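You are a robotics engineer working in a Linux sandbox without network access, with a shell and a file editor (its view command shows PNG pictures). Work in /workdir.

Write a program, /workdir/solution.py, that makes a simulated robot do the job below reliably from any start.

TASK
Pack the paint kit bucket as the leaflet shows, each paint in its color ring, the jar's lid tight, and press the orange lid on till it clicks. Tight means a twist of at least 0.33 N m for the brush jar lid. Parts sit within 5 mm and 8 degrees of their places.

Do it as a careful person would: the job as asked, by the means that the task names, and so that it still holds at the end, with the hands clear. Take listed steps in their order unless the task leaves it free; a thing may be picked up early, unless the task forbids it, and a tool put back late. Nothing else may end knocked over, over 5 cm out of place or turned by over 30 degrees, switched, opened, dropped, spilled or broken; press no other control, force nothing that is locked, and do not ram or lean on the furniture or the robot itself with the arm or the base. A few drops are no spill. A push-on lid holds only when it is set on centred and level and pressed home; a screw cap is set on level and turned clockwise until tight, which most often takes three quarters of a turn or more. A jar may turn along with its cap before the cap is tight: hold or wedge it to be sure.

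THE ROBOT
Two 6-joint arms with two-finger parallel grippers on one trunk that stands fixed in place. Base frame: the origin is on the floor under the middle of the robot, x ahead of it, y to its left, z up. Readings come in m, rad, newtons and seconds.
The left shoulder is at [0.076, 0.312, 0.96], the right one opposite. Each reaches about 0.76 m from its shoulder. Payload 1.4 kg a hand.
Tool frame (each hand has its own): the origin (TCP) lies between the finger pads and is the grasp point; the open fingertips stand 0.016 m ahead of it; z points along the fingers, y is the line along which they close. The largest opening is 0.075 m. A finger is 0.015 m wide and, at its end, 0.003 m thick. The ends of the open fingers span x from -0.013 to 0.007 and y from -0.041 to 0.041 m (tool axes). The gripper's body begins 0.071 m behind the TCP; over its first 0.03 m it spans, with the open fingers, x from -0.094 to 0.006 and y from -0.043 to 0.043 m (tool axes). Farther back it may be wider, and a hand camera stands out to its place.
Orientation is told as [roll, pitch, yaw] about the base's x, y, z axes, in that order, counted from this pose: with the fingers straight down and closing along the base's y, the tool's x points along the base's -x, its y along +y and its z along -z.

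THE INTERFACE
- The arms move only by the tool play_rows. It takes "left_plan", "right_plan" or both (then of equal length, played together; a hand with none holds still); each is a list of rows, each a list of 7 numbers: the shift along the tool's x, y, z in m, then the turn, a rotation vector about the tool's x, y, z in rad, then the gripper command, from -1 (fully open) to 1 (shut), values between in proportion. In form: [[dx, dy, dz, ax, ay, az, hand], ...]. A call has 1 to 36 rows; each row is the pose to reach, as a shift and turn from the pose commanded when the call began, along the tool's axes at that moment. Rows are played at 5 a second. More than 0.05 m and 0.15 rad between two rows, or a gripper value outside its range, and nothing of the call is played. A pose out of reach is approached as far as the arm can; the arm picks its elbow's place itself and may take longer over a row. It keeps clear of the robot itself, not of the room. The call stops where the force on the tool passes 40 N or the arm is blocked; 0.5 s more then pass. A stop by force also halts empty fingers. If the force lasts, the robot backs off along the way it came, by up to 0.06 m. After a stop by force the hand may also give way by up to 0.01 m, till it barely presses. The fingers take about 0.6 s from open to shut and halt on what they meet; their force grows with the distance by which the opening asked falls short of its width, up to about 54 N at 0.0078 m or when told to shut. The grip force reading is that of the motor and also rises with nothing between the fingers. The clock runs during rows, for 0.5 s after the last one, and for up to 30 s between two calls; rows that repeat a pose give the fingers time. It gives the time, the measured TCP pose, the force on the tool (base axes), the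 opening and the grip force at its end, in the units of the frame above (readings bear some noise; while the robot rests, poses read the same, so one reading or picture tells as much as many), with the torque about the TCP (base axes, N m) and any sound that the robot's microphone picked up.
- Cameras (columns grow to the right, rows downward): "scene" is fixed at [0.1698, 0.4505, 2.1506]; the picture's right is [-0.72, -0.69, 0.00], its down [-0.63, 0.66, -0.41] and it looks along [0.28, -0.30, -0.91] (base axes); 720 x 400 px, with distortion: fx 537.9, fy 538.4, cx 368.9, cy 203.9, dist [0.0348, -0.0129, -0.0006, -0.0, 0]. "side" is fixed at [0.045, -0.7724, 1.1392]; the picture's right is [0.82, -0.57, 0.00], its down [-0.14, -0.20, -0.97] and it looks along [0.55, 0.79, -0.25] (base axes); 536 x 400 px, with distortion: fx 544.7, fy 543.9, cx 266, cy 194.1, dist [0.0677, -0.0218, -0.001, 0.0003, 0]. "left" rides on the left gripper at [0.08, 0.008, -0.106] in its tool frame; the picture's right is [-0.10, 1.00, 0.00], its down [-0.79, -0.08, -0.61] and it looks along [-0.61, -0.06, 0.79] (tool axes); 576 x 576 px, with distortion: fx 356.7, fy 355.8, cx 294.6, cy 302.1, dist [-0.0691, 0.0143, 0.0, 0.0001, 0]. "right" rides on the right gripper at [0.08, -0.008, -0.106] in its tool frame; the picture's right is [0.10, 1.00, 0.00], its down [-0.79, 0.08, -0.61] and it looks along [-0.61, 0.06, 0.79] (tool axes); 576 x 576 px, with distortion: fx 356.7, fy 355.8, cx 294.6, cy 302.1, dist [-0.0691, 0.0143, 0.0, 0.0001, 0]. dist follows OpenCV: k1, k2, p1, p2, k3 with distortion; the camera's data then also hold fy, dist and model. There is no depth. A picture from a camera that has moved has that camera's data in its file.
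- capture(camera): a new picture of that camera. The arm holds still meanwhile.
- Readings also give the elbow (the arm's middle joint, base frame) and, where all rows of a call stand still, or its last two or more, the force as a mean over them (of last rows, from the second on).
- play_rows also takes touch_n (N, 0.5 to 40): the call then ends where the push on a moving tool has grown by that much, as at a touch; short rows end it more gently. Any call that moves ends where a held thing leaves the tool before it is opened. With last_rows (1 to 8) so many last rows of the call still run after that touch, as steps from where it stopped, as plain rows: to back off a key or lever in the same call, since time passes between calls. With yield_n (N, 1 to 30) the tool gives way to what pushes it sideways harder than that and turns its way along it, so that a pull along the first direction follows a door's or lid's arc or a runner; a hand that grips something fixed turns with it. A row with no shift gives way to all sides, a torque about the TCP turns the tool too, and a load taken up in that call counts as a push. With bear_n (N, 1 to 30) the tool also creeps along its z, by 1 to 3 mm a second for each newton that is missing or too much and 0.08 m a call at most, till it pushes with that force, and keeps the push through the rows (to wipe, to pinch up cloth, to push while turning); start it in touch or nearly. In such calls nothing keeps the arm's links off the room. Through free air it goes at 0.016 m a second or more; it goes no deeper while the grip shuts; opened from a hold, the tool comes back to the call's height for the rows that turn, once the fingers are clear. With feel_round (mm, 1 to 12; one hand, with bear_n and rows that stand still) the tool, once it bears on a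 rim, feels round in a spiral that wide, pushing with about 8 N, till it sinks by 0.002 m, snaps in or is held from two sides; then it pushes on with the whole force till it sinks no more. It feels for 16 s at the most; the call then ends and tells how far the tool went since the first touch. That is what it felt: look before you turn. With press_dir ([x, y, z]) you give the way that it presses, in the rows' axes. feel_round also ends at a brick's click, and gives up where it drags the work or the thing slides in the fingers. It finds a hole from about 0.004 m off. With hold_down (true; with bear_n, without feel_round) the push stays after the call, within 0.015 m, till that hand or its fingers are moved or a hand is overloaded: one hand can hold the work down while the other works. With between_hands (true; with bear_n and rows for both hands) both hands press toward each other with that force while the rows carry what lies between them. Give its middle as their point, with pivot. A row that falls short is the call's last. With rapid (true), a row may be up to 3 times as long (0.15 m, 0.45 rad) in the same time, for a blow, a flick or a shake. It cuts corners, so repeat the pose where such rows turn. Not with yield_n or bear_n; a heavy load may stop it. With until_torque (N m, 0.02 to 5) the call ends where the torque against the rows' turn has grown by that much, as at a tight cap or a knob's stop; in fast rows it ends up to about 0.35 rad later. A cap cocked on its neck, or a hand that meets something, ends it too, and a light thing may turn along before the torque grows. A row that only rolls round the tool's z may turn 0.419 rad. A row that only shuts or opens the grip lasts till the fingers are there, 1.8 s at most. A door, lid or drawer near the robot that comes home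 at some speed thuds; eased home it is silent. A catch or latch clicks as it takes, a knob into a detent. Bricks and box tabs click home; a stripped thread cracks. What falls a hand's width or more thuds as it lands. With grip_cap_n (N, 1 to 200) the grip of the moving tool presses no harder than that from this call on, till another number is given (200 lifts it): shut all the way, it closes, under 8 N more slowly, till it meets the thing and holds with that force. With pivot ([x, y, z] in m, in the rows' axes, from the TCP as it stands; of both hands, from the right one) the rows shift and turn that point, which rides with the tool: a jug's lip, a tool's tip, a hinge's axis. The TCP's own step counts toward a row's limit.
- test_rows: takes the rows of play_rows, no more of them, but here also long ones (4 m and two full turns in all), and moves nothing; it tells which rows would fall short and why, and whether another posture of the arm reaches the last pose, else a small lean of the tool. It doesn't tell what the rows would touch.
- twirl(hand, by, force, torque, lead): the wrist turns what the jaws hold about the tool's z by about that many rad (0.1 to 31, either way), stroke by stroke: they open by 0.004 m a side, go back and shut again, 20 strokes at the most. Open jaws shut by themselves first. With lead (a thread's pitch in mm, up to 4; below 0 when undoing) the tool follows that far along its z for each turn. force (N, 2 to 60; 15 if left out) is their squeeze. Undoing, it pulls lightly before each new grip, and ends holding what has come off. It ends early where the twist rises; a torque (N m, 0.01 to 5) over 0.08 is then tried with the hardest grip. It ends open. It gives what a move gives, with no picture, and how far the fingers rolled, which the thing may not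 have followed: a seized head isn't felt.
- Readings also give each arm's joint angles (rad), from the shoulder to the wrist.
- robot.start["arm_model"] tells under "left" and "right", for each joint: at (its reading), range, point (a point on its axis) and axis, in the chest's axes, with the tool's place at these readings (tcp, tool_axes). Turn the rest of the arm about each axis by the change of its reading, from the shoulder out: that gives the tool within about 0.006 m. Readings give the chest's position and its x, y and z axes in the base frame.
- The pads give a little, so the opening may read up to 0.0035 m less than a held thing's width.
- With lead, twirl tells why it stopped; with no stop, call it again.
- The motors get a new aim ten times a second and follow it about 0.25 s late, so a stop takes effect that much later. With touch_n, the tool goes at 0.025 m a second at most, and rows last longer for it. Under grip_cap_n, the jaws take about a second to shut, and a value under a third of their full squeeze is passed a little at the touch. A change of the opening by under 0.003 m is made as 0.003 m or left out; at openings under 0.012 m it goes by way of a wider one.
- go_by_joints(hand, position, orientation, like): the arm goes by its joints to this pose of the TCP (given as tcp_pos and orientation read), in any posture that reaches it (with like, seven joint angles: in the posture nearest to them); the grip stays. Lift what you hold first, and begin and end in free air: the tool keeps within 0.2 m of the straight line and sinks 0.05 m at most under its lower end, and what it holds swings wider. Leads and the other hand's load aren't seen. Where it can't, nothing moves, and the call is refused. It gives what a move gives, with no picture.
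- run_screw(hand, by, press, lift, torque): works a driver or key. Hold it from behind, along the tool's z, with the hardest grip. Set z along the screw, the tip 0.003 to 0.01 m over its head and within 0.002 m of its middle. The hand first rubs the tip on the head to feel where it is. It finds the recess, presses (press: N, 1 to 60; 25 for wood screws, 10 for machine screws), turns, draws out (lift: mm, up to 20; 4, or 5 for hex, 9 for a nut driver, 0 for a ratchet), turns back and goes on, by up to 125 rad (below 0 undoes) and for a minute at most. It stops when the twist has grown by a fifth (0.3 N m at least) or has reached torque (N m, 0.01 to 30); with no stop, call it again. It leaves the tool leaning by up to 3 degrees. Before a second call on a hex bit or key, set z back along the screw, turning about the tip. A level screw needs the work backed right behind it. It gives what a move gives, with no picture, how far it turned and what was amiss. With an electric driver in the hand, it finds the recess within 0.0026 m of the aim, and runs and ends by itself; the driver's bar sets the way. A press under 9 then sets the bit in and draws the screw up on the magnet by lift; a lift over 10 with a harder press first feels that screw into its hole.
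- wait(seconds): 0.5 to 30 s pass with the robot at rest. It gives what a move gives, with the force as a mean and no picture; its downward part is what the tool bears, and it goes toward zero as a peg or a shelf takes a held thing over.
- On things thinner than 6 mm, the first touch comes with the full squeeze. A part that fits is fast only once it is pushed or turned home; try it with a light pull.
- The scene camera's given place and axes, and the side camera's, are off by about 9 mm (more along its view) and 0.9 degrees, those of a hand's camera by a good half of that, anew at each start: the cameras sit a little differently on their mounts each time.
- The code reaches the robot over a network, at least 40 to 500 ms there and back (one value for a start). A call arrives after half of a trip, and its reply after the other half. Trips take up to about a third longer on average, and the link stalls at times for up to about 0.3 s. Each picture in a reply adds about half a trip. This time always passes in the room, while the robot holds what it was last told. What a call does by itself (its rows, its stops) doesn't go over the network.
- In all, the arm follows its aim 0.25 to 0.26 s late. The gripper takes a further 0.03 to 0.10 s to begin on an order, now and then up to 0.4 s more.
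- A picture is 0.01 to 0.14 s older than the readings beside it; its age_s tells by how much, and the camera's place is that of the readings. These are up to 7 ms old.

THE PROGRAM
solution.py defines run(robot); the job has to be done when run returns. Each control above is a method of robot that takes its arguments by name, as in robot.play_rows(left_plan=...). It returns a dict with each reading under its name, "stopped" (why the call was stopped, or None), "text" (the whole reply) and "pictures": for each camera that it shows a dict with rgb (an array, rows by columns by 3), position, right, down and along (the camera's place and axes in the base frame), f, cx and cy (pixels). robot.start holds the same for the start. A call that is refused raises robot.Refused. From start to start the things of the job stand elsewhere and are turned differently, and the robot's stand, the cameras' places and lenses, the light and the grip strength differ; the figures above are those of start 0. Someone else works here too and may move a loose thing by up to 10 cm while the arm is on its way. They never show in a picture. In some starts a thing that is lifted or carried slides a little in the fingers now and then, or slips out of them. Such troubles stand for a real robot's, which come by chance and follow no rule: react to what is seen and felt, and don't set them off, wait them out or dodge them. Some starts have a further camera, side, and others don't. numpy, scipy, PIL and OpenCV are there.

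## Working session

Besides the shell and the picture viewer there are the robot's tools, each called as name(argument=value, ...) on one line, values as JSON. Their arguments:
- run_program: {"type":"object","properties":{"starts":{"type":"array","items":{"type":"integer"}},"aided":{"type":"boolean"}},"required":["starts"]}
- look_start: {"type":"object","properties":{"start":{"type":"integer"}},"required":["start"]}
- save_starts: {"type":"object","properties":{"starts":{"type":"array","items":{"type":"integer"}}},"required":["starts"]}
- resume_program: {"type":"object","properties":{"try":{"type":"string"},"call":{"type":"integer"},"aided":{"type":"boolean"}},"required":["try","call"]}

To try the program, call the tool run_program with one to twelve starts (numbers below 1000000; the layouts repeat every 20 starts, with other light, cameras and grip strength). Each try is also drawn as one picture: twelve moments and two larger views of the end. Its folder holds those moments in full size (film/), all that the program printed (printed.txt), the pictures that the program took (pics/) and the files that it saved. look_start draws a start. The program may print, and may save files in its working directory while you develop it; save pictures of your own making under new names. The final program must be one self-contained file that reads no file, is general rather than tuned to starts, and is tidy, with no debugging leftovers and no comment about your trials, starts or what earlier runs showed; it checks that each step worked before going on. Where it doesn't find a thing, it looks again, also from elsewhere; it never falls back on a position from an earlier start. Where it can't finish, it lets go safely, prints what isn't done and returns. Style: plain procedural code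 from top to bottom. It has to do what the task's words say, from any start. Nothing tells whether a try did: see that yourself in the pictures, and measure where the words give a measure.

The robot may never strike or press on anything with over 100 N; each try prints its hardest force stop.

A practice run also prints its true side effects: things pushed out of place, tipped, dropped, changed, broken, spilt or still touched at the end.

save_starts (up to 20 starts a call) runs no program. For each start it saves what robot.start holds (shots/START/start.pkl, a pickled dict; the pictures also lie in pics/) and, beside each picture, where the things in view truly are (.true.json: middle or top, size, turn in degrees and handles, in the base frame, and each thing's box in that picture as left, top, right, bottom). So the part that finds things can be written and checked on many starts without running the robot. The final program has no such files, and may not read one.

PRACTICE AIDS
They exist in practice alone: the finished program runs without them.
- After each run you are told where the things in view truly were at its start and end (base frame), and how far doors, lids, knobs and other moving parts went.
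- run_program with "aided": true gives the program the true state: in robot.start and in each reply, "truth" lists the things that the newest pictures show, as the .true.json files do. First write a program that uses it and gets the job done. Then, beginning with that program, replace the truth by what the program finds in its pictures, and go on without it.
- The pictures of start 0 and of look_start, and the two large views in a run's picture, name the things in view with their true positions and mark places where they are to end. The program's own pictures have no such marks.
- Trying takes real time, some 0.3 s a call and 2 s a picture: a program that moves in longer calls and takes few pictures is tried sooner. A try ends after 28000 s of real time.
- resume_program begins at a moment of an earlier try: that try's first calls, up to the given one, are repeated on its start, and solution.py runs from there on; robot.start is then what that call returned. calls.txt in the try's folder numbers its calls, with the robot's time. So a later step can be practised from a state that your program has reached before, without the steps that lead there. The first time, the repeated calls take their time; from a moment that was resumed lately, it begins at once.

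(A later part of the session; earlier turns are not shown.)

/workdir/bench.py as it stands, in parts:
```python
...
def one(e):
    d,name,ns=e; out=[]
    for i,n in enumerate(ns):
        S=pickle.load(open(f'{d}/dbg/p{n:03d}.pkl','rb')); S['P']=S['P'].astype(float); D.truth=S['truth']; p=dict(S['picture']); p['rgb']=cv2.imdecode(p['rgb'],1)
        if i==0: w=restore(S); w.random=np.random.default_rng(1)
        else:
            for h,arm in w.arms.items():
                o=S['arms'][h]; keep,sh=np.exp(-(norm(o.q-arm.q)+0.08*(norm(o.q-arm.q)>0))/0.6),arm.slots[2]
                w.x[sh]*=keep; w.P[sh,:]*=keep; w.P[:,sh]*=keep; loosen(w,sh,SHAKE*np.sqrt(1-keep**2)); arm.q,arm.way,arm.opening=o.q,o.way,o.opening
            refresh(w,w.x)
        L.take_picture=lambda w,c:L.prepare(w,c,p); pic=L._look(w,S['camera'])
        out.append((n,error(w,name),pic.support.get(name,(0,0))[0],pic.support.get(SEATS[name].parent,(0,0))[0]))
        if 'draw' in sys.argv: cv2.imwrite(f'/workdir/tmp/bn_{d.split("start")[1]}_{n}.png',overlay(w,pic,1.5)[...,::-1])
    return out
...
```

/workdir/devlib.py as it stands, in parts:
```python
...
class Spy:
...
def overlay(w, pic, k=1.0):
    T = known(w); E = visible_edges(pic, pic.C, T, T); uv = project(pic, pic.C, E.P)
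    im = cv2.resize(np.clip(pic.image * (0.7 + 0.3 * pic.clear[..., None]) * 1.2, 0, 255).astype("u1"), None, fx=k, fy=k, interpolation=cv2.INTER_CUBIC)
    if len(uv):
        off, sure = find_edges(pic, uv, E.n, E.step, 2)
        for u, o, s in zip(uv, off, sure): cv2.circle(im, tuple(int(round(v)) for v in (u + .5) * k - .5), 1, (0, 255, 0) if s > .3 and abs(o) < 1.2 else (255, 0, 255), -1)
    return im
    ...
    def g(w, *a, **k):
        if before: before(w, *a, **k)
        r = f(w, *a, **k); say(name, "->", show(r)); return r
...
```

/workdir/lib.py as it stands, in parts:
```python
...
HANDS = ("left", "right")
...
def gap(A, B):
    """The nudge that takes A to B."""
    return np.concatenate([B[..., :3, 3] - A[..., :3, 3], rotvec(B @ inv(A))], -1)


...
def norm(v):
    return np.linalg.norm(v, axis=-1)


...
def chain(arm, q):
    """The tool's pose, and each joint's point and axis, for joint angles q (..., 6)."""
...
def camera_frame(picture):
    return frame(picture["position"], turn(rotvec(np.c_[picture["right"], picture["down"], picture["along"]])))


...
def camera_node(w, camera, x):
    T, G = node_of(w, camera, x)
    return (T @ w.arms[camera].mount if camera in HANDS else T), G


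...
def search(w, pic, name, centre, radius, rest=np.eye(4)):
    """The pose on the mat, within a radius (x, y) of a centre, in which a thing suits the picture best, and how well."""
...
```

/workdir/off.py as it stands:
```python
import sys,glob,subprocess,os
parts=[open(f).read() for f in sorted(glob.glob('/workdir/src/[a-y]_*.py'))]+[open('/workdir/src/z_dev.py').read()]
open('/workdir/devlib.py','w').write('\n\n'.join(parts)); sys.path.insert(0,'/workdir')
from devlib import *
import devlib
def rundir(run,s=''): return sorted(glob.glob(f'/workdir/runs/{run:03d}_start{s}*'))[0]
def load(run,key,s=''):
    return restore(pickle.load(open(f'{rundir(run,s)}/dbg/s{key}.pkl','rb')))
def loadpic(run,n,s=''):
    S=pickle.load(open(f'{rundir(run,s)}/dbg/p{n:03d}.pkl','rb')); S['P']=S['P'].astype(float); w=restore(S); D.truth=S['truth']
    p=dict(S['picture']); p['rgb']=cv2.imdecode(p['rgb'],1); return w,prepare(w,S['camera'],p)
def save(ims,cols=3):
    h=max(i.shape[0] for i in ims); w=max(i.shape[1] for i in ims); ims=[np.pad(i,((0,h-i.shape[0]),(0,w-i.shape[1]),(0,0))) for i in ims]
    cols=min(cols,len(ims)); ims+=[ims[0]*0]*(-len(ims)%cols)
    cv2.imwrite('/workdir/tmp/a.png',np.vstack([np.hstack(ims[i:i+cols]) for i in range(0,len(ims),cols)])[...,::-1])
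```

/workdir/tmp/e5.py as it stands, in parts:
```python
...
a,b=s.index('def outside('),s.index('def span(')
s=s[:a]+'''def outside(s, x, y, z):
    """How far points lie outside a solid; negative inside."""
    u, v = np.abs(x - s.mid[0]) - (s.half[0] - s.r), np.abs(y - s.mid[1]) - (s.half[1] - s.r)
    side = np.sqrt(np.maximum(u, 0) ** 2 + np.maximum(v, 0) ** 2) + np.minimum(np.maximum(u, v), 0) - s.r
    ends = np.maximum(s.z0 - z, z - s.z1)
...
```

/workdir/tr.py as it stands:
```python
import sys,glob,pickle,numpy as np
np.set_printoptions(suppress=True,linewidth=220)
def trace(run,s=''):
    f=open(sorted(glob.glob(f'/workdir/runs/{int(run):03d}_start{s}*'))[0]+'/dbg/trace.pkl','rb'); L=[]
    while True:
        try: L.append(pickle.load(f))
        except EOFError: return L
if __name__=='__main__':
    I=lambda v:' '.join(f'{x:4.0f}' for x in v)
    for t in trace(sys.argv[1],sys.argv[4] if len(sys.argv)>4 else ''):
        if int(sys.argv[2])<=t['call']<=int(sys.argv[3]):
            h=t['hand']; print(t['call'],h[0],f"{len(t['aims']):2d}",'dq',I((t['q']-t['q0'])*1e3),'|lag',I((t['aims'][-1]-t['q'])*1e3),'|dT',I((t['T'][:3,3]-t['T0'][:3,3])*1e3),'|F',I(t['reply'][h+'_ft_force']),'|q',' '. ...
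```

```bash
cd /workdir; ./sm 46 | awk '/^####/ {print; next} {printf "%s | ", $0} /END/ {print ""}' | sed 's/->([^)]*)//g; s/ \[[0-9]*\]//g' | cut -c1-1500
```

```text
#### /workdir/runs/046_start20
 | 0 brush 1 R8/89  {play_rows {} stopped in row 7 (right hand): the held thing left the tool; the commanded } SET-FAIL[26] NOTE LOST brush 1 at [440.2 -14.2 140.4] hunt brush 1 R8/87  v  | 1 brush 2 R21/90  {play_rows {} stopped in row 5 (right hand): the held thing left the tool; the commanded } SET-FAIL[75] NOTE LOST brush 2 at [498.  -16.   96.6] hunt brush 2 L21/-124  v  | 2 cap R30/75  v  | 3 dauber 1 R8/2  v  | 4 dauber 2 R0/-73  v  | 13 bucket R30/-2 TAKE-FAIL[193] hunt bucket R30/-2 TAKE-FAIL[199] hunt tray hunt bucket R30/-2 TAKE-FAIL[208] hunt tray hunt bucket R30/-2 TAKE-FAIL[217] hunt tray hunt bucket R30/-2 TAKE-FAIL[226] hunt bucket R30/-2 TAKE-FAIL[248] R30/-2 TAKE-FAIL[261] R30/-3 TAKE-FAIL[263] hunt bucket R30/-3 TAKE-FAIL[270] hunt tray hunt bucket R30/-4  v  | 14 caddy R30/89 v  | 15 jar L37/22 v  | 16 cap R0/90 xxxv screw_on regrip regrip tighten v  | 17 varnish L37/14 v  | 18 yellow L20/96 xxxxxxxSET-FAIL[790] xxxxxxxxSET-FAIL[923] xxxxxxxxxxSET-FAIL[1028] xxxxxxxxxSET-FAIL[1177]  v {play_rows {} heard: thud} R22/30 TAKE-FAIL[1195] hunt yellow hunt bucket hunt yellow END real 3194  | 
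RuntimeError: the yellow was not found | #### /workdir/runs/046_start21
 | 0 brush 1 R21/92  v  | 1 brush 2 R8/90  v  | 2 cap R30/73  v  | 3 dauber 1 R22/0  v  | 4 dauber 2 R8/-43  v  | 13 bucket R30/-3  v  | 14 caddy R30/90 v  | 15 jar L45/21 v  | 16 cap R0/90 v screw_on regrip regrip tighten xv  | 17 varnish L37/-13 v  | 18 yellow L20/86 v  | 19 orange L22/1 v  | 20 red L15/-2 v  | 21 purple L30/2 v  | 22 blue L22/5 v  | 23 green L22/-2 v  | 24 tray R37/-1 v  | 25 brush 1 R22/91 v  | 26 brush 2 R0/1 v  | 27 dauber 1 L20/45 v  | 28 dauber 2 R8/0 xxxxxxxxxxSET-FAIL[879] xxv  | 29 lid draw_near L37/-90 v {play_rows {} stopped in row 4 (left hand): the arm was blocked; the commanded pose is no} {play_rows {} stopped in row 8 (left hand): the arm was blocked; the commanded pose is no} v {play_rows {} heard: snap} {play_rows {} heard: pop} END real 2614  | 
 | #### /workdir/runs/046_start22
 | 0 brush 1 R8/90  v  | 1 brush 2 R21/91  v  | 2 cap R30/73  v  | 3 dauber 1 R0/-80  v  | 4 dauber 2 R15/7  v  | 13 bucket L37/-1 TAKE-FAIL[145] hunt bucket L37/-1  v  | 14 caddy R30/90 v  | 15 jar L37/-20 v  | 16 cap R10/-120 v screw_on regrip regrip tighten v  | 17 varnish L37/-18 v  | 18 yellow L22/2 v  | 19 orange L22/-1 v  | 20 red L15/-6 v  | 21 purple L30/-4 v  | 22 blue L22/2 v  | 23 green L22/1 v  | 24 tray R37/-0 xv  | 25 brush 1 R22/-0 v  | 26 brush 2 R8/88 v  | 27 dauber 1 R22/-0 v  | 28 dauber 2 R15/15 v  | 29 lid draw_near L30/-90 v {play_rows {} heard: snap} END real 2012  | 
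 | #### /workdir/runs/046_start23
 | 0 brush 1 R21/91  v  | 1 brush 2 R0/89  v  | 2 cap R30/78  v  | 3 dauber 1 R20/123  v  | 4 dauber 2 R8/-1  v  | 13 bucket R30/-1  v  | 14 caddy R30/89 v  | 15 jar L37/-20 v  | 16 cap R0/-120 xxxxxxxxxxSET-FAIL[379] v screw_on regrip regrip tighten v  | 17 varnish L37/-21 v  | 18 yellow L22/2 v  | 19 orange L22/-2 v  | 20 red L0/-5 v  | 21 purple L30/-2 v  | 22 blue L22/3 v  | 23 green L22/-0 v  | 24 tray R37/-1 v  | 25 brush 1 R22/1 v  | 26 brush 2 R8/90 v  | 27 dauber 1 L0/30 v  | 28 dauber 2 R8/-0 v  | 29 lid draw_near L30/-90 v {play_rows {} heard: snap} END real 2113  | 
 | #### /workdir/runs/046_start24
 | 0 brush 1 R8/90  v  | 1 brush 2 R21/91  v  | 2 cap R30/76  v  | 3 dauber 1 R0/-74  v  | 4 dauber 2 R22/1  v  | 13 bucket R30/-1  v  | 14 caddy R30/90 v  | 15 jar L37/-12 v  | 16 cap R0/-120 v screw_on regrip regrip tighten xxv  | 17 varnish L37/-13 v  | 18 yellow L22/-7 v  | 19 orange L22/-1 v  | 20 red L0/0 v  | 21 purple L30/2 v  | 22 blue L22/-2 v  | 23 green L22/-3 v  | 24 tray R37/-0 v  | 25 brush 1 R22/0 v  | 26 brush 2 R8/90 v  | 27 dauber 1 R22/0 xv  | 28 dauber 2 R22/0 v  | 29 lid draw_near L30/-89 hunt bucket  v hunt lid hunt bucket END real 2187  | 
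RuntimeError: the bucket was not found | #### /workdir/runs/046_start25
 | 0 brush 1 R8/89  v  | 1 brush 2 R21/91  v  | 2 cap R30/75  v  | 3 dauber 1 R22/2  v  | 4 dauber 2 R0/-77 {play_rows {} stopped in row 2 (right hand): the force on the tool passed its limit at 40}  v  | 13 bucket L37/-0 TAKE-FAIL[146] hunt bucket L37/-1  v  | 14 caddy R30/90 v  | 15 jar L37/-14 v  | 16 cap R10/-120 v screw_on regrip regrip tighten v  | 17 varnish L37/14 v  | 18 yellow L20/97 v  | 19 orange L22/-1 v  | 20 red L0/1 v  | 21 purple L30/3 v  | 22 blue L22/0 v  | 23 green L22/-2 v  | 24 tray R37/-0 xv  | 25 brush 1 R22/0 v  | 26 brush 2 R8/89 v  | 27 dauber 1 L10/-0 v  | 28 dauber 2 R8/-0 v  | 29 lid draw_near L30/-89 v {play_rows {} heard: snap} END real 1884  | 
 | #### /workdir/runs/046_start26
 | 0 brush 1 R8/90  v  | 1 brush 2 L21/-91  v  | 2 cap R30/63  v  | 3 dauber 1 R22/-47 TAKE-FAIL[96] hunt dauber 1 R22/-32 TAKE-FAIL[122] R22/-17  v  | 4 dauber 2 R8/5  v  | 13 bucket L37/1  v  | 14 caddy R30/91 v  | 15 jar L37/-16 v  | 16 cap R0/30 v screw_on regrip regrip tighten v  | 17 varnish L37/-12 v  | 18 yellow L10/-32 v  | 19 orange L0/-62 v  | 20 red L0/2 v  | 21 purple L22/-5 v  | 22 blue L22/-2 v  | 23 green L10/87 v  | 24 tray R45/1 TAKE-FAIL[628] hunt tray R30/1 xv  | 25 brush 1 R10/-90 v  | 26 brush 2 L15/-90 v  | 27 dauber 1 L0/14 v  | 28 dauber 2 R8/0 xxxxv  | 29 lid draw_near L30/-90 v {play_rows {} heard: snap} END real 2466  | 
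 | #### /workdir/runs/046_start27
 | 0 brush 1 R21/92 TAKE-FAIL[13] hunt brush 1 R28/93 TAKE-FAIL[20] ERR END real 363  | 
RuntimeError: the brush 1 could not be brought to its place | #### /workdir/runs/046_start28
 | 0 brush 1 R21/91  v  | 1 brush 2 R0/89  v  | 2 cap R30/72  v  | 3 dauber 1 R0/-85  v  | 4 dauber 2 R8/5  v  | 13 bucket R30/-1  v  | 14 caddy R30/90 v  | 15 jar L37/21 v  | 16 cap R0/-120 {play_rows {} stopped in row 6 (right hand): the force on the tool passed its limit at 40} v screw_on  SET-FAIL[336]  SET-FAIL[336]  SET-FAIL[336] hunt bucket hunt cap END real 1038  | 
RuntimeError: the cap was not found | #### /workdir/runs/046_start29
 | 0 brush 1 R8/90  v  | 1 brush 2 R21/92  v  | 2 cap R30/77  v  | 3 dauber 1 R20/135  v  | 4 dauber 2 R8/0 TAKE-FAIL[146] hunt dauber 2 R8/0 TAKE-FAIL[164] hunt dauber 2 R8/0 TAKE-FAIL[176] hunt dauber 2 R8/0 TAKE-FAIL[195] hunt dauber 2 R8/1 TAKE-FAIL[213] hunt dauber 2 R8/1 TAKE-FAIL[232] hunt dauber 2 R8/1 TAKE-FAIL[251] hunt dauber 2 R8/2 TAKE-FAIL[261] hunt dauber 2 R8/2 TAKE-FAIL[280] hunt dauber 2 R8/2  v  | 13 bucket L30/0 {play_rows {} stopped in row 19 (left hand): the arm was blocked; the commanded pose is n} TAKE-FAIL[312] L30/0 TAKE-FAIL[318] hunt bucket L30/0 TAKE-FAIL[326] hunt bucket L30/2  v  | 14 caddy R30/90 v  | 15 jar L30/2 v  | 16 cap R10/90 v screw_on regrip regrip tighten xv  | 17 varnish L37/-12 v  | 18 yellow L20/86 v  | 19 orange L22/-1 v  | 20 red L0/-4 v  | 21 purple L22/2 v  | 22 blue L22/-1 v  | 23 green L10/72 v  | 24 tray R37/0 v  | 25 brush 1 R22/-0 v  | 26 brush 2 R8/90 v  | 27 dauber 1 L0/-0 v  | 28 dauber 2 R8/-0 v  | 29 lid draw_near L30/-90 v {play_rows {} heard: snap} END real 2137  | 
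 | #### /workdir/runs/046_start30
 | 0 brush 1 R21/90  v  | 1 brush 2 R0/89  v  | 2 cap R30/78  v  | 3 dauber 1 R0/-75  v  | 4 dauber 2 R0/-14  v  | 13 bucket L37/-2  v  | 14 caddy R30/89 v  | 15 jar L45/21 xv  | 16 cap R10/-120 xv screw_on regrip regrip tighten v  | 17 varnish L45/-15 v  | 18 yellow L20/-89 v  | 19 orange L22/1 v  | 20 red L15/-2 v  | 21 purple L37/4 v  | 22 blue L22/2 v  | 23 green L22/-3 v  | 24 tray R37/-1 v  | 25 brush 1 R22/0 v  | 26 brush 2 R8/90 v  | 27 dauber 1 R30/0 v  | 28 dauber 2 R20/-90 v  | 29 lid draw_near L37/-89 v {play_rows {} heard: snap} END real 2109  | 
 | #### /workdir/runs/046_start32
 | 0 brush 1 R21/91 TAKE-FAIL[33] R21/91  v  | 1 brush 2 R8/90  v  | 2 cap R30/73  v  | 3 dauber 1 R22/-51  v  | 4 dauber 2 R8/1  v  | 13 bucket L37/-0  v  | 14 caddy R30/90 v  | 15 jar L45/-18 v  | 16 cap R22/-0  v R0/0 v screw_on regrip regrip tighten v  | 17 varnish L45/19 v  | 18 yellow L20/-89 v  | 19 orange L22/-1 v  | 20 red L8/-5 v  | 21 purple L30/3 v  | 22 blue L22/3 v  | 23 green L22/1 v SET-FAIL[631] hunt green  | 24 tray R37/-0 xxSET-FAIL[689] hunt bucket xxv  | 25 brush 1 R20/-89 SET-FAIL[771] hunt bucket v  | 26 brush 2 R8/-0 v  | 27 dauber 1 L30/45 v  | 28 dauber 2 R0/0 v  | 29 lid draw_near L37/-90 xxxxxxxxxxxxxxxxxxxxxxxxxxxxxxxxxxxxxxxxxxxxxxxxxxEND real 4204  | 
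TimeoutError: dev limit | 
```

```bash
cd /workdir && awk '/STEP 13/,/STEP 14/' runs/046_start20/dbg/log.txt | cut -c1-150 | head -40;  awk '/STEP 18/,/END/' runs/046_start20/dbg/log.txt | cut -c1-150 | head -70
```

```text
[184] == STEP 13 pack bucket real 723
[184] take bucket at [633.9 -11.9   0.4] right merit 5.5 lean 30 bearing -2
[187]   look 46 r all 0.84 low: | bucket 0.65/213
[187] locate -> []
[192]   look 47 r all 0.74 low:bucket0.2/130 | bucket 0.22/130
[193] take -> False
[193] hunt bucket
[196]   look 48 r all 0.88 low: | bucket 0.92/170
[197]   look 49 r all 0.89 low: | bucket 0.92/169
[197] hunt -> None
[197] take bucket at [634.6 -11.9   0.5] right merit 5.5 lean 30 bearing -2
[199]   look 50 r all 0.07 low:bucket0.0/210,tray0.1/275 | bucket 0.01/210
[199] locate -> []
[199] take -> False
[199] hunt tray
[202]   look 51 r all 0.90 low: | bucket 0.78/94
[203]   look 52 r all 0.90 low: | bucket 0.77/94
[203] hunt -> None
[203] hunt bucket
[205]   look 53 r all 0.90 low: | bucket 0.87/163
[206]   look 54 r all 0.89 low: | bucket 0.88/164
[206] hunt -> None
[206] take bucket at [634.4 -12.1   0.6] right merit 5.5 lean 30 bearing -2
[208]   look 55 r all 0.09 low:bucket0.0/207,tray0.1/286 | bucket 0.04/207
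[208] locate -> []
[208] take -> False
[208] hunt tray
[211]   look 56 r all 0.91 low: | bucket 0.76/101
[212]   look 57 r all 0.91 low: | bucket 0.74/100
[212] hunt -> None
[212] hunt bucket
[214]   look 58 r all 0.90 low: | bucket 0.93/166
[215]   look 59 r all 0.90 low: | bucket 0.89/166
[215] hunt -> None
[215] take bucket at [634.2 -12.4   0.7] right merit 5.5 lean 30 bearing -2
[217]   look 60 r all 0.05 low:bucket0.0/212,tray0.1/260 | bucket 0.04/212
[217] locate -> []
[217] take -> False
[217] hunt tray
[220]   look 61 r all 0.89 low: | bucket 0.68/93
[605] == STEP 18 pack yellow real 1589
[605] take yellow at [459.2 387.9  -0.1] left merit 4.8 lean 20 bearing 96
[609]   look 158 l all 0.70 low: | yellow 0.70/47 err [ 7.7  4.1 -4.9] tilt 0.0/0
[612]   look 159 l all 0.66 low:green0.4/19 | yellow 0.61/72 err [ 7.7  4.  -4.8] tilt 0.0/0
[616]   look 160 l all 0.66 low:green0.2/16 | yellow 0.56/68 err [ 7.7  3.9 -4.7] tilt 0.0/0
[620]   shut 24.8
[620] take -> True
[620] set yellow w 24.8 on caddy [419.7 -48.4   7.7]
[624]   look 161 l all 0.73 low:yellow0.4/48 | yellow 0.38/48 err [-1.3  0.2 14.6] rel tilt 4.0/3
[629]   look 162 l all 0.60 low:yellow0.2/40 | yellow 0.17/40 err [-1.5 -0.9 13.4] rel tilt 1.2/1
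[633]   look 163 l all 0.62 low:yellow0.3/49 | yellow 0.35/49 err [-1.6 -0.2 13.3] rel tilt 2.3/2
[637]   look 164 l all 0.61 low: | yellow 0.42/38 err [-2.1 -1.5 13.6] rel tilt 2.6/3
[641]   look 165 l all 0.60 low:yellow0.3/41 | yellow 0.34/41 err [-1.8 -1.6 12.7] rel tilt 2.1/2
[646]   lower False from [-0.4 -1.8  4.1] to [  2.2 -10.2  34.2] q2 1.24 drop 12 Fz 5.9->12.7
[649]   look 166 l all 0.60 low:yellow0.3/35 | yellow 0.26/35 err [-2.9 -3.5 12.9] rel tilt 4.0/1
[653]   look 167 l all 0.60 low: | yellow 0.52/29 err [-1.9 -1.1 14.8] rel tilt 3.6/3
[657]   look 168 l all 0.60 low:yellow0.2/31 | yellow 0.23/31 err [-2.6 -1.4 14.6] rel tilt 2.5/2
[661]   look 169 l all 0.61 low: | yellow 0.56/25 err [-2.2 -0.5 14. ] rel tilt 2.7/3
[665]   look 170 l all 0.63 low: | yellow 0.50/20 err [-2.  -0.7 13.3] rel tilt 2.4/2
[669]   look 171 l all 0.62 low: | yellow 0.33/15 err [-2.4 -0.2 14. ] rel tilt 2.3/2
[673]   look 172 l all 0.59 low: | yellow 0.27/15 err [-2.3 -0.3 14. ] rel tilt 1.9/2
[677]   look 173 l all 0.63 low: | yellow 0.27/15 err [-1.6  0.2 13.2] rel tilt 1.5/2
[681]   look 174 l all 0.62 low: | yellow 0.46/13 err [-1.7 -0.4 13.1] rel tilt 2.0/2
[685]   look 175 l all 0.65 low: | yellow 0.40/10 err [-2.3 -0.3 12.8] rel tilt 1.9/2
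[689]   look 176 l all 0.65 low: | yellow 0.33/9 err [-1.9 -0.  13. ] rel tilt 1.3/1
[693]   look 177 l all 0.64 low: | yellow 0.45/11 err [-2.2 -0.1 13. ] rel tilt 1.7/2
[698]   lower False from [1.9 1.6 5. ] to [ 4.6 -8.6 33.7] q2 1.24 drop 12 Fz 5.0->10.6
[701]   look 178 l all 0.65 low: | yellow 0.25/12 err [-2.  -1.2 13. ] rel tilt 4.7/1
[705]   look 179 l all 0.59 low: | yellow 0.60/10 err [-2.3 -2.5 13.2] rel tilt 0.6/5
[709]   look 180 l all 0.66 low: | yellow 0.50/10 err [-2.5 -1.5 12.9] rel tilt 1.5/4
[713]   look 181 l all 0.66 low: | yellow 0.40/10 err [-2.2 -2.7 12.6] rel tilt 1.7/4
[715]   lower False from [ 2.4 -0.1  4. ] to [  5.4 -11.6  33.5] q2 1.23 drop 12 Fz 5.7->10.1
[718]   look 182 l all 0.67 low: | yellow 0.23/13 err [-2.8 -2.2 12.8] rel tilt 4.4/1
[722]   look 183 l all 0.65 low: | yellow 0.50/10 err [-2.7 -2.  11.9] rel tilt 0.5/4
[726]   look 184 l all 0.63 low: | yellow 0.40/10 err [-2.5 -2.  11.3] rel tilt 1.5/5
[730]   look 185 l all 0.66 low: | yellow 0.40/10 err [-2.5 -2.5 11.8] rel tilt 1.1/6
[735]   lower False from [ 0.8 -3.6  2.6] to [  2.9 -11.6  32.3] q2 1.25 drop 12 Fz 5.4->11.4
[738]   look 186 l all 0.65 low: | yellow 0.23/13 err [-2.8 -2.9 11.8] rel tilt 3.9/3
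[742]   look 187 l all 0.63 low: | yellow 0.30/10 err [-3.3 -3.8 11.2] rel tilt 1.1/6
[746]   look 188 l all 0.60 low: | yellow 0.27/11 err [-3.4 -3.8 10.9] rel tilt 1.6/7
[748]   lower False from [-1.9  2.1  2.4] to [-2.3 -8.3 30.8] q2 1.28 drop 12 Fz 5.0->10.8
[751]   look 189 l all 0.66 low: | yellow 0.57/14 err [-3.8 -7.8 10.9] rel tilt 4.3/9
[755]   look 190 l all 0.64 low: | yellow 0.21/14 err [-3.3 -8.1  9.8] rel tilt 1.1/12
[757]   lower False from [2.3 1.5 2.3] to [ 1.9 -5.6 31.4] q2 1.21 drop 12 Fz 5.6->10.0
[760]   look 191 l all 0.65 low:yellow0.2/17 | yellow 0.24/17 err [-3.5 -7.8  9.6] rel tilt 3.8/11
[764]   look 192 l all 0.64 low: | yellow 0.21/14 err [-4.4 -9.   9.4] rel tilt 0.7/15
[768]   look 193 l all 0.63 low:yellow0.2/18 | yellow 0.17/18 err [-4.2 -9.5  9.6] rel tilt 1.8/15
[772]   look 194 l all 0.66 low: | yellow 0.14/14 err [ -3.3 -10.    9.2] rel tilt 1.4/15
[776]   look 195 l all 0.64 low:yellow0.2/18 | yellow 0.17/18 err [-3.3 -9.9  9.7] rel tilt 2.3/16
[780]   look 196 l all 0.64 low:yellow0.1/18 | yellow 0.11/18 err [-4.1 -9.   9.2] rel tilt 1.2/15
[784]   look 197 l all 0.64 low: | yellow 0.14/14 err [ -4.3 -10.2   9.9] rel tilt 1.0/16
[786]   lower False from [-1.9 -0.9  1.3] to [-2.  -9.9 29.2] q2 1.24 drop 12 Fz 3.5->8.7
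[790] set_down -> False
[790] set yellow w 24.3 on caddy [418.9 -52.    8.5]
[792]   look 198 l all 0.70 low:varnish0.4/77 | yellow 0.21/14 err [-2.1 -8.8  9.8] rel tilt 0.9/17
[796]   look 199 l all 0.63 low:yellow0.4/22 | yellow 0.36/22 err [ -3.9 -10.1   9.6] rel tilt 1.5/17
[800]   look 200 l all 0.63 low:yellow0.2/26 | yellow 0.15/26 err [ -4.  -10.7   9.6] rel tilt 1.7/17
[804]   look 201 l all 0.64 low:yellow0.1/24 | yellow 0.12/24 err [ -4.2 -10.4   9.3] rel tilt 0.4/19
[808]   look 202 l all 0.64 low:yellow0.3/24 | yellow 0.33/24 err [ -4.3 -10.3  10.1] rel tilt 1.2/18
[812]   look 203 l all 0.62 low:yellow0.2/27 | yellow 0.19/27 err [ -4.9 -10.3  10. ] rel tilt 2.2/18
[816]   look 204 l all 0.63 low:yellow0.3/25 | yellow 0.28/25 err [ -4.2 -11.3  10.2] rel tilt 1.1/19
[820]   look 205 l all 0.64 low:yellow0.2/25 | yellow 0.16/25 err [ -5.  -11.4   9.6] rel tilt 1.4/21
[824]   look 206 l all 0.63 low:yellow0.1/26 | yellow 0.12/26 err [ -4.8 -12.9   9.5] rel tilt 1.3/21
[828]   look 207 l all 0.63 low:yellow0.1/27 | yellow 0.15/27 err [ -5.1 -12.8   9.3] rel tilt 0.1/22
[832]   look 208 l all 0.60 low:yellow0.2/29 | yellow 0.21/29 err [ -5.3 -13.4   9.8] rel tilt 1.6/22
[836]   look 209 l all 0.64 low:yellow0.1/29 | yellow 0.14/29 err [ -5.3 -12.8   8.9] rel tilt 0.4/23
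[840]   look 210 l all 0.63 low:yellow0.1/29 | yellow 0.14/29 err [ -4.7 -13.    8.9] rel tilt 0.7/23
[845]   lower False from [-1.3 -0.8  2. ] to [ -0.4 -12.4  29.4] q2 1.24 drop 12 Fz 5.3->9.4
[848]   look 211 l all 0.60 low:caddy0.4/148,yellow0.2/25 | yellow 0.16/25 err [ -5.9 -19.2   7.5] rel tilt 3.7/29
[850]   look 212 l all 0.62 low:yellow0.2/26 | yellow 0.15/26 err [ -6.3 -18.9   6.4] rel tilt 0.3/33
```

```bash
cd /workdir && python m.py 46 s=start20 160 161 162 47 50 55
```

```text
(no output)
```

View /workdir/tmp/a.png

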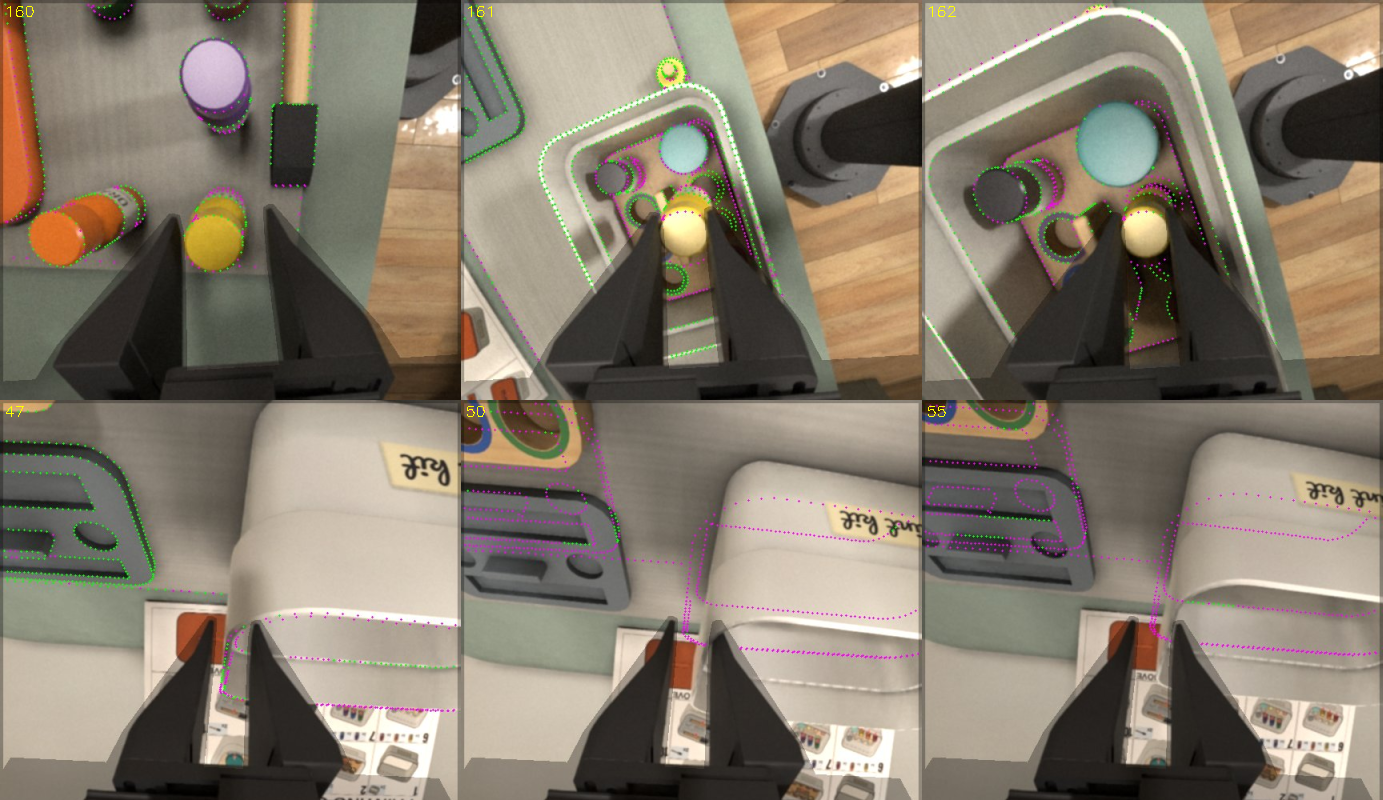

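```bash
cd /workdir && python tr.py 46 184 228 20 | cut -c1-200; cat > tmp/t8.py <<'EOF'
from off import *
for n in (46,47,50,55,60):
    S=pickle.load(open(f'{rundir(46,"20")}/dbg/p{n:03d}.pkl','rb')); w,pic=loadpic(46,n,'20'); a=w.arms['right']; p=S['picture']
    print(n,p.get('age_s'),np.round(a.q*1000), np.round(a.aim*1000), gap(chain(a,a.q)[0]@a.given_mount,camera_frame(p))*1e3)
print(a.limits*1000)
EOF
./r tmp/t8.py
```

```text
185 r  4 dq   -0 -103 -259  339    0   -1 |lag   -0  -27  -14   30    1    0 |dT    6    2  101 |F   -1   -0   -2 |q 0.30 0.50 1.40 1.14 1.54 0.32
186 r  9 dq   59  485 -799 -171  186   54 |lag    6   29  -32   20   17    7 |dT  196   60    3 |F   -5   -2   -1 |q 0.36 0.99 0.60 0.97 1.73 0.37
188 r  9 dq    5   34  -45    1   20    5 |lag    6   -3   27  -16   14  -12 |dT    7    2   -3 |F   -2   -0   -0 |q 0.36 1.02 0.55 0.97 1.75 0.38
189 r  9 dq   -1   13   30  -27   -3   -1 |lag    7  -13   13  -15   14   -7 |dT    0    0  -14 |F    5    2    2 |q 0.36 1.04 0.58 0.95 1.74 0.38
190 r 11 dq    3    0   -3    2    4   11 |lag    4  -23   22  -27   10  -15 |dT    0    2    1 |F    3    1    0 |q 0.36 1.04 0.58 0.95 1.75 0.39
191 r  5 dq   -5  -48  217 -183   -3   -7 |lag   -1  -35   24  -27   -4   -4 |dT    3    1  -29 |F    8    2    0 |q 0.36 0.99 0.80 0.77 1.74 0.38
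193 r  6 dq    0   58 -331  246    1    0 |lag   -1   36  -34   29   -4   -4 |dT    5    1   59 |F   -6   -2   -2 |q 0.36 1.05 0.46 1.01 1.74 0.38
194 r  9 dq  112 -694  918  -65 -210 -355 |lag    5  -26   28  -33  -10  -11 |dT -180    1   49 |F    4    2    1 |q 0.47 0.35 1.38 0.95 1.53 0.03
195 r  3 dq   -0    1    9  -14   -1   -0 |lag    5  -27   19  -19   -9  -10 |dT    1    1   -2 |F    4    1    1 |q 0.47 0.35 1.39 0.93 1.53 0.03
198 r  9 dq -117  670 -851   59  192  347 |lag   -4   17  -10   20   17    8 |dT  173   -4  -58 |F   -6   -2   -3 |q 0.35 1.02 0.54 0.99 1.73 0.37
200 r 10 dq -368 -609  757   54 -179 -355 |lag   -2  -35   34  -18  -10   -9 |dT -134 -189   56 |F    5    0    1 |q -0.01 0.41 1.30 1.05 1.55 0.02
201 r  3 dq    0   -0    4   -1   -3   -4 |lag   -2  -35   30  -16   -6   -5 |dT   -1    0   -1 |F    4    1    1 |q -0.01 0.41 1.30 1.04 1.54 0.02
204 r  9 dq  495  -94  132 -159   -3   28 |lag    1  -17    4   -9   -6    3 |dT  -38  196    5 |F    3    1    1 |q 0.48 0.32 1.43 0.89 1.54 0.04
207 r  9 dq -133  683 -874  105  187  319 |lag   -3   39  -42   30   19   12 |dT  172  -13  -56 |F   -6   -2   -2 |q 0.35 1.00 0.56 0.99 1.73 0.36
209 r 10 dq -359 -590  719   60 -177 -338 |lag   -4  -18   20  -13  -11   -9 |dT -131 -183   57 |F    4   -0    2 |q -0.01 0.41 1.28 1.05 1.55 0.03
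210 r  3 dq    0    0    1    0   -6   -3 |lag   -4  -18   19  -13   -5   -6 |dT   -0    1   -1 |F    4   -0    2 |q -0.01 0.41 1.28 1.05 1.54 0.02
213 r  9 dq  490  -72  130 -154   -3   21 |lag    2  -28   17  -16   -5    3 |dT  -38  196   -3 |F    4    1    2 |q 0.48 0.34 1.41 0.90 1.54 0.04
216 r  8 dq -130  668 -865   87  190  321 |lag   -4   23   -9   27   15    8 |dT  172  -12  -52 |F   -8   -2   -2 |q 0.35 1.01 0.54 0.98 1.73 0.37
218 r 10 dq -358 -616  780   61 -184 -344 |lag   -7  -14    8  -10  -11   -9 |dT -143 -183   50 |F    4    1    2 |q -0.01 0.39 1.32 1.05 1.55 0.02
219 r  3 dq    0   -1   13   -3   -3   -2 |lag   -7  -13   -5   -7   -8   -7 |dT   -2    0   -3 |F    3    0    2 |q -0.01 0.39 1.34 1.04 1.54 0.02
222 r  9 dq  482  -56   57 -146   -5   27 |lag    4  -24   10  -12   -5    2 |dT  -23  194   11 |F    4    2    2 |q 0.47 0.34 1.39 0.90 1.54 0.05
225 r  8 dq -126  656 -795   78  188  312 |lag   -2   35  -51   29   18   14 |dT  163  -15  -67 |F   -7   -2   -2 |q 0.35 0.99 0.60 0.97 1.73 0.36
227 r  2 dq    4 -102  104  -56    5   -0 |lag   -4   -9   12  -23    8    0 |dT   -2   -2   28 |F    6    1    2 |q 0.35 0.89 0.70 0.92 1.73 0.36
228 r  8 dq  113 -582  687  -21 -204 -327 |lag    6  -23   29  -25  -14  -12 |dT -157   14   64 |F    4    2    1 |q 0.47 0.31 1.39 0.90 1.53 0.03
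46 0.049 [ 356.  989.  597.  973. 1725.  375.] [ 362. 1018.  565.  993. 1743.  382.] [ 0.3 -0.1 -0.9 -0.5  2.8  1.7]
47 0.051 [ 359.  989.  796.  766. 1743.  383.] [ 358.  954.  819.  739. 1740.  379.] [ 0.9  0.4 -0.8  0.7 -1.3  0.1]
50 0.045 [ 354. 1023.  540.  992. 1725.  375.] [ 350. 1040.  530. 1011. 1743.  382.] [-1.5 -0.6 -2.2 -5.8 16.8  1. ]
55 0.048 [ 349. 1003.  559.  991. 1727.  363.] [ 345. 1042.  517. 1021. 1746.  376.] [-0.8 -0.5 -1.1 -5.   9.3 -0.1]
60 0.053 [ 350. 1011.  544.  984. 1731.  365.] [ 346. 1034.  536. 1011. 1746.  373.] [-1.8 -0.7 -2.9 -7.  19.7 -0.4]
[[-2583.1  3019.4]
 [-1535.9  2059.5]
 [  350.   3054.3]
 [-1535.9  1535.9]
 [   34.9  3106.7]
 [-2059.5  2059.5]]
```

```bash
cd /workdir && cat > tmp/t8.py <<'EOF'
from off import *
ims=[]
for n in (46,47,50,55,60,65):
    w,pic=loadpic(46,n,'20'); ims.append(overlay(w,pic,0.8)); a=w.arms['right']; C,G=camera_node(w,'right',w.x)
    print(n,'sd',np.sqrt(np.diag(G@w.P@G.T))*1e3, 'joint',w.x[a.joint_slot].reshape(3,6)*1e3, a.way)
save(ims)
EOF
./r tmp/t8.py
```

```text
46 sd [1.8 3.3 3.1 4.9 5.  4.9] joint [[-11.9  -6.4  -4.5  78.6  30.2 -36.9]
 [  0.    0.8   1.1   2.6   4.8   0.2]
 [ -3.1  -1.8  -0.3  -1.2  -2.   -1. ]] [ 1.  1. -1. -1.  1.  1.]
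47 sd [1.6 3.6 2.6 4.  4.1 5.2] joint [[-12.2  -7.2  -6.5  78.5  29.5 -38.7]
 [  0.    0.9   1.3   5.3   4.8   0.2]
 [ -3.1  -1.7  -0.6  -1.4  -2.   -1. ]] [-0.6 -1.   1.  -1.  -0.  -1. ]
50 sd [1.8 3.2 3.1 4.7 4.9 4.8] joint [[-12.3  -7.4  -4.9  78.9  29.5 -38.4]
 [  0.    1.    0.9   4.9   4.7   0.2]
 [ -3.1  -1.5  -0.8  -1.4  -2.   -1. ]] [-1.  1. -1.  1.  1.  1.]
55 sd [1.8 3.2 3.  4.7 4.8 4.8] joint [[-12.5  -8.5  -4.6  79.5  29.4 -38.4]
 [  0.    1.1   0.7   4.8   4.6   0.2]
 [ -3.   -1.5  -0.7  -1.3  -2.   -1.1]] [-1.  1. -1.  1.  1.  1.]
60 sd [1.8 3.2 3.  4.7 4.8 4.8] joint [[-12.6  -8.9  -4.6  79.8  29.3 -38.3]
 [  0.    1.1   0.6   4.8   4.5   0.2]
 [ -3.   -1.5  -0.7  -1.2  -2.   -1.2]] [-1.  1. -1.  1.  1.  1.]
65 sd [1.7 3.1 3.  4.6 4.7 4.7] joint [[-12.7  -9.1  -4.4  79.7  29.1 -38.2]
 [  0.    1.2   0.5   4.8   4.6   0.2]
 [ -3.   -1.6  -0.7  -1.2  -1.9  -1.2]] [-1.  1. -1.  1.  1.  1.]
```

View /workdir/tmp/a.png

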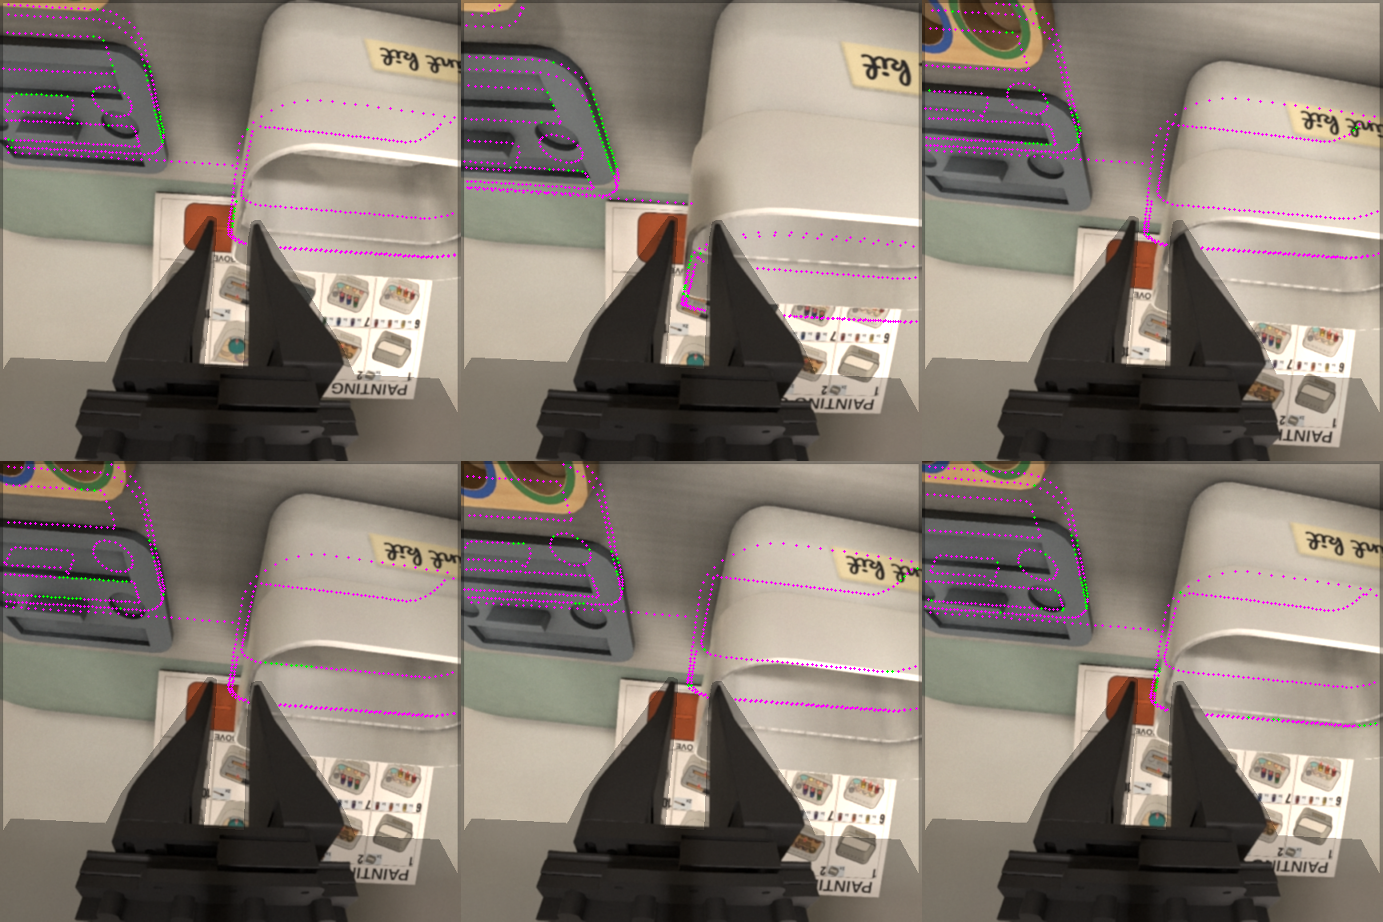

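```bash
cd /workdir && cat > tmp/t8.py <<'EOF'
from off import *
import re
for d in sorted(glob.glob('/workdir/runs/046_*')):
    share={int(m.group(1)):(float(m.group(3)),int(c)) for c,m in ((l[1:l.index(']')],re.search(r'look (\d+) (\w) all ([\d.]+)',l)) for l in open(d+'/dbg/log.txt') if ' look ' in l)}
    tr={}
    f=open(d+'/dbg/trace.pkl','rb')
    while True:
        try: t=pickle.load(f); tr[t['call']]=t
        except EOFError: break
    gaps=[(tr[c+1]['reply']['time_s']-tr[c]['reply']['time_s']-0.2*len(tr[c+1]['aims'])) for c in tr if c+1 in tr]
    R=[]
    for n in share:
        S=pickle.load(open(f'{d}/dbg/p{n:03d}.pkl','rb'))
        if S['camera'] not in HANDS: continue
        a=S['arms'][S['camera']]; g=gap(chain(a,a.q)[0]@a.given_mount,camera_frame(S['picture']))*1e3
        R.append((norm(g[:3]),norm(g[3:]),share[n][0],S['picture'].get('age_s',0),n))
    R=np.array(R); big=R[:,1]>6
    print(d[-7:],f'lat {np.percentile(gaps,[5,50]).round(2)*100} age {np.median(R[:,3]):.3f} rot pct',np.percentile(R[:,1],[50,90,99]),'pos',np.percentile(R[:,0],[50,90,99]),f'big {big.sum()}/{len(R)} share {np.median(R[~big,2]):.2f} big:',' '.join(f'{int(r[4])}:{r[1]:.0f}/{r[2]:.1f}' for r in R[big][:14]))
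EOF
./r tmp/t8.py
```

```text
start20 lat [70. 70.] age 0.042 rot pct [2.  3.7 7.9] pos [1.  1.4 2.4] big 7/301 share 0.68 big: 50:18/0.1 55:11/0.1 60:21/0.1 69:7/0.7 84:7/0.9 105:6/0.9 290:8/0.8
start21 lat [80. 90.] age 0.036 rot pct [1.6 2.9 5.9] pos [0.6 1.5 2. ] big 3/237 share 0.78 big: 78:7/0.8 131:9/0.8 155:9/0.8
start22 lat [60. 70.] age 0.037 rot pct [1.7 2.4 3.4] pos [0.6 1.2 1.5] big 0/191 share 0.76 big: 
start23 lat [60. 60.] age 0.032 rot pct [1.3 2.1 3.2] pos [0.8 1.3 1.9] big 0/238 share 0.77 big: 
start24 lat [80. 90.] age 0.034 rot pct [2.1 3.1 5.9] pos [0.7 1.1 1.6] big 2/199 share 0.78 big: 142:6/0.9 146:7/0.7
start25 lat [50. 60.] age 0.032 rot pct [2.  3.  3.7] pos [0.9 1.6 1.9] big 0/204 share 0.78 big: 
start26 lat [100. 110.] age 0.039 rot pct [ 2.   3.3 11.9] pos [0.7 1.4 2.8] big 9/220 share 0.76 big: 35:15/0.7 37:12/0.6 38:7/0.8 39:8/0.8 40:7/0.8 71:15/0.9 151:7/0.1 157:7/0.7 210:12/0.8
start27 lat [70. 80.] age 0.030 rot pct [1.7 3.  3.3] pos [0.9 2.  2.1] big 0/8 share 0.80 big: 
start28 lat [50. 60.] age 0.035 rot pct [3.1 5.1 5.7] pos [0.9 1.6 1.7] big 0/79 share 0.80 big: 
start29 lat [50. 60.] age 0.037 rot pct [2.2 3.8 5.2] pos [0.5 1.4 1.8] big 2/240 share 0.78 big: 91:12/0.1 144:7/0.9
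start30 lat [70. 80.] age 0.031 rot pct [2.2 3.8 5.1] pos [0.7 1.1 1.6] big 0/198 share 0.75 big: 
start32 lat [80. 90.] age 0.112 rot pct [1.5 2.5 4.5] pos [0.8 1.3 1.6] big 4/500 share 0.76 big: 131:12/0.8 138:7/0.8 150:8/0.7 482:9/0.9
```

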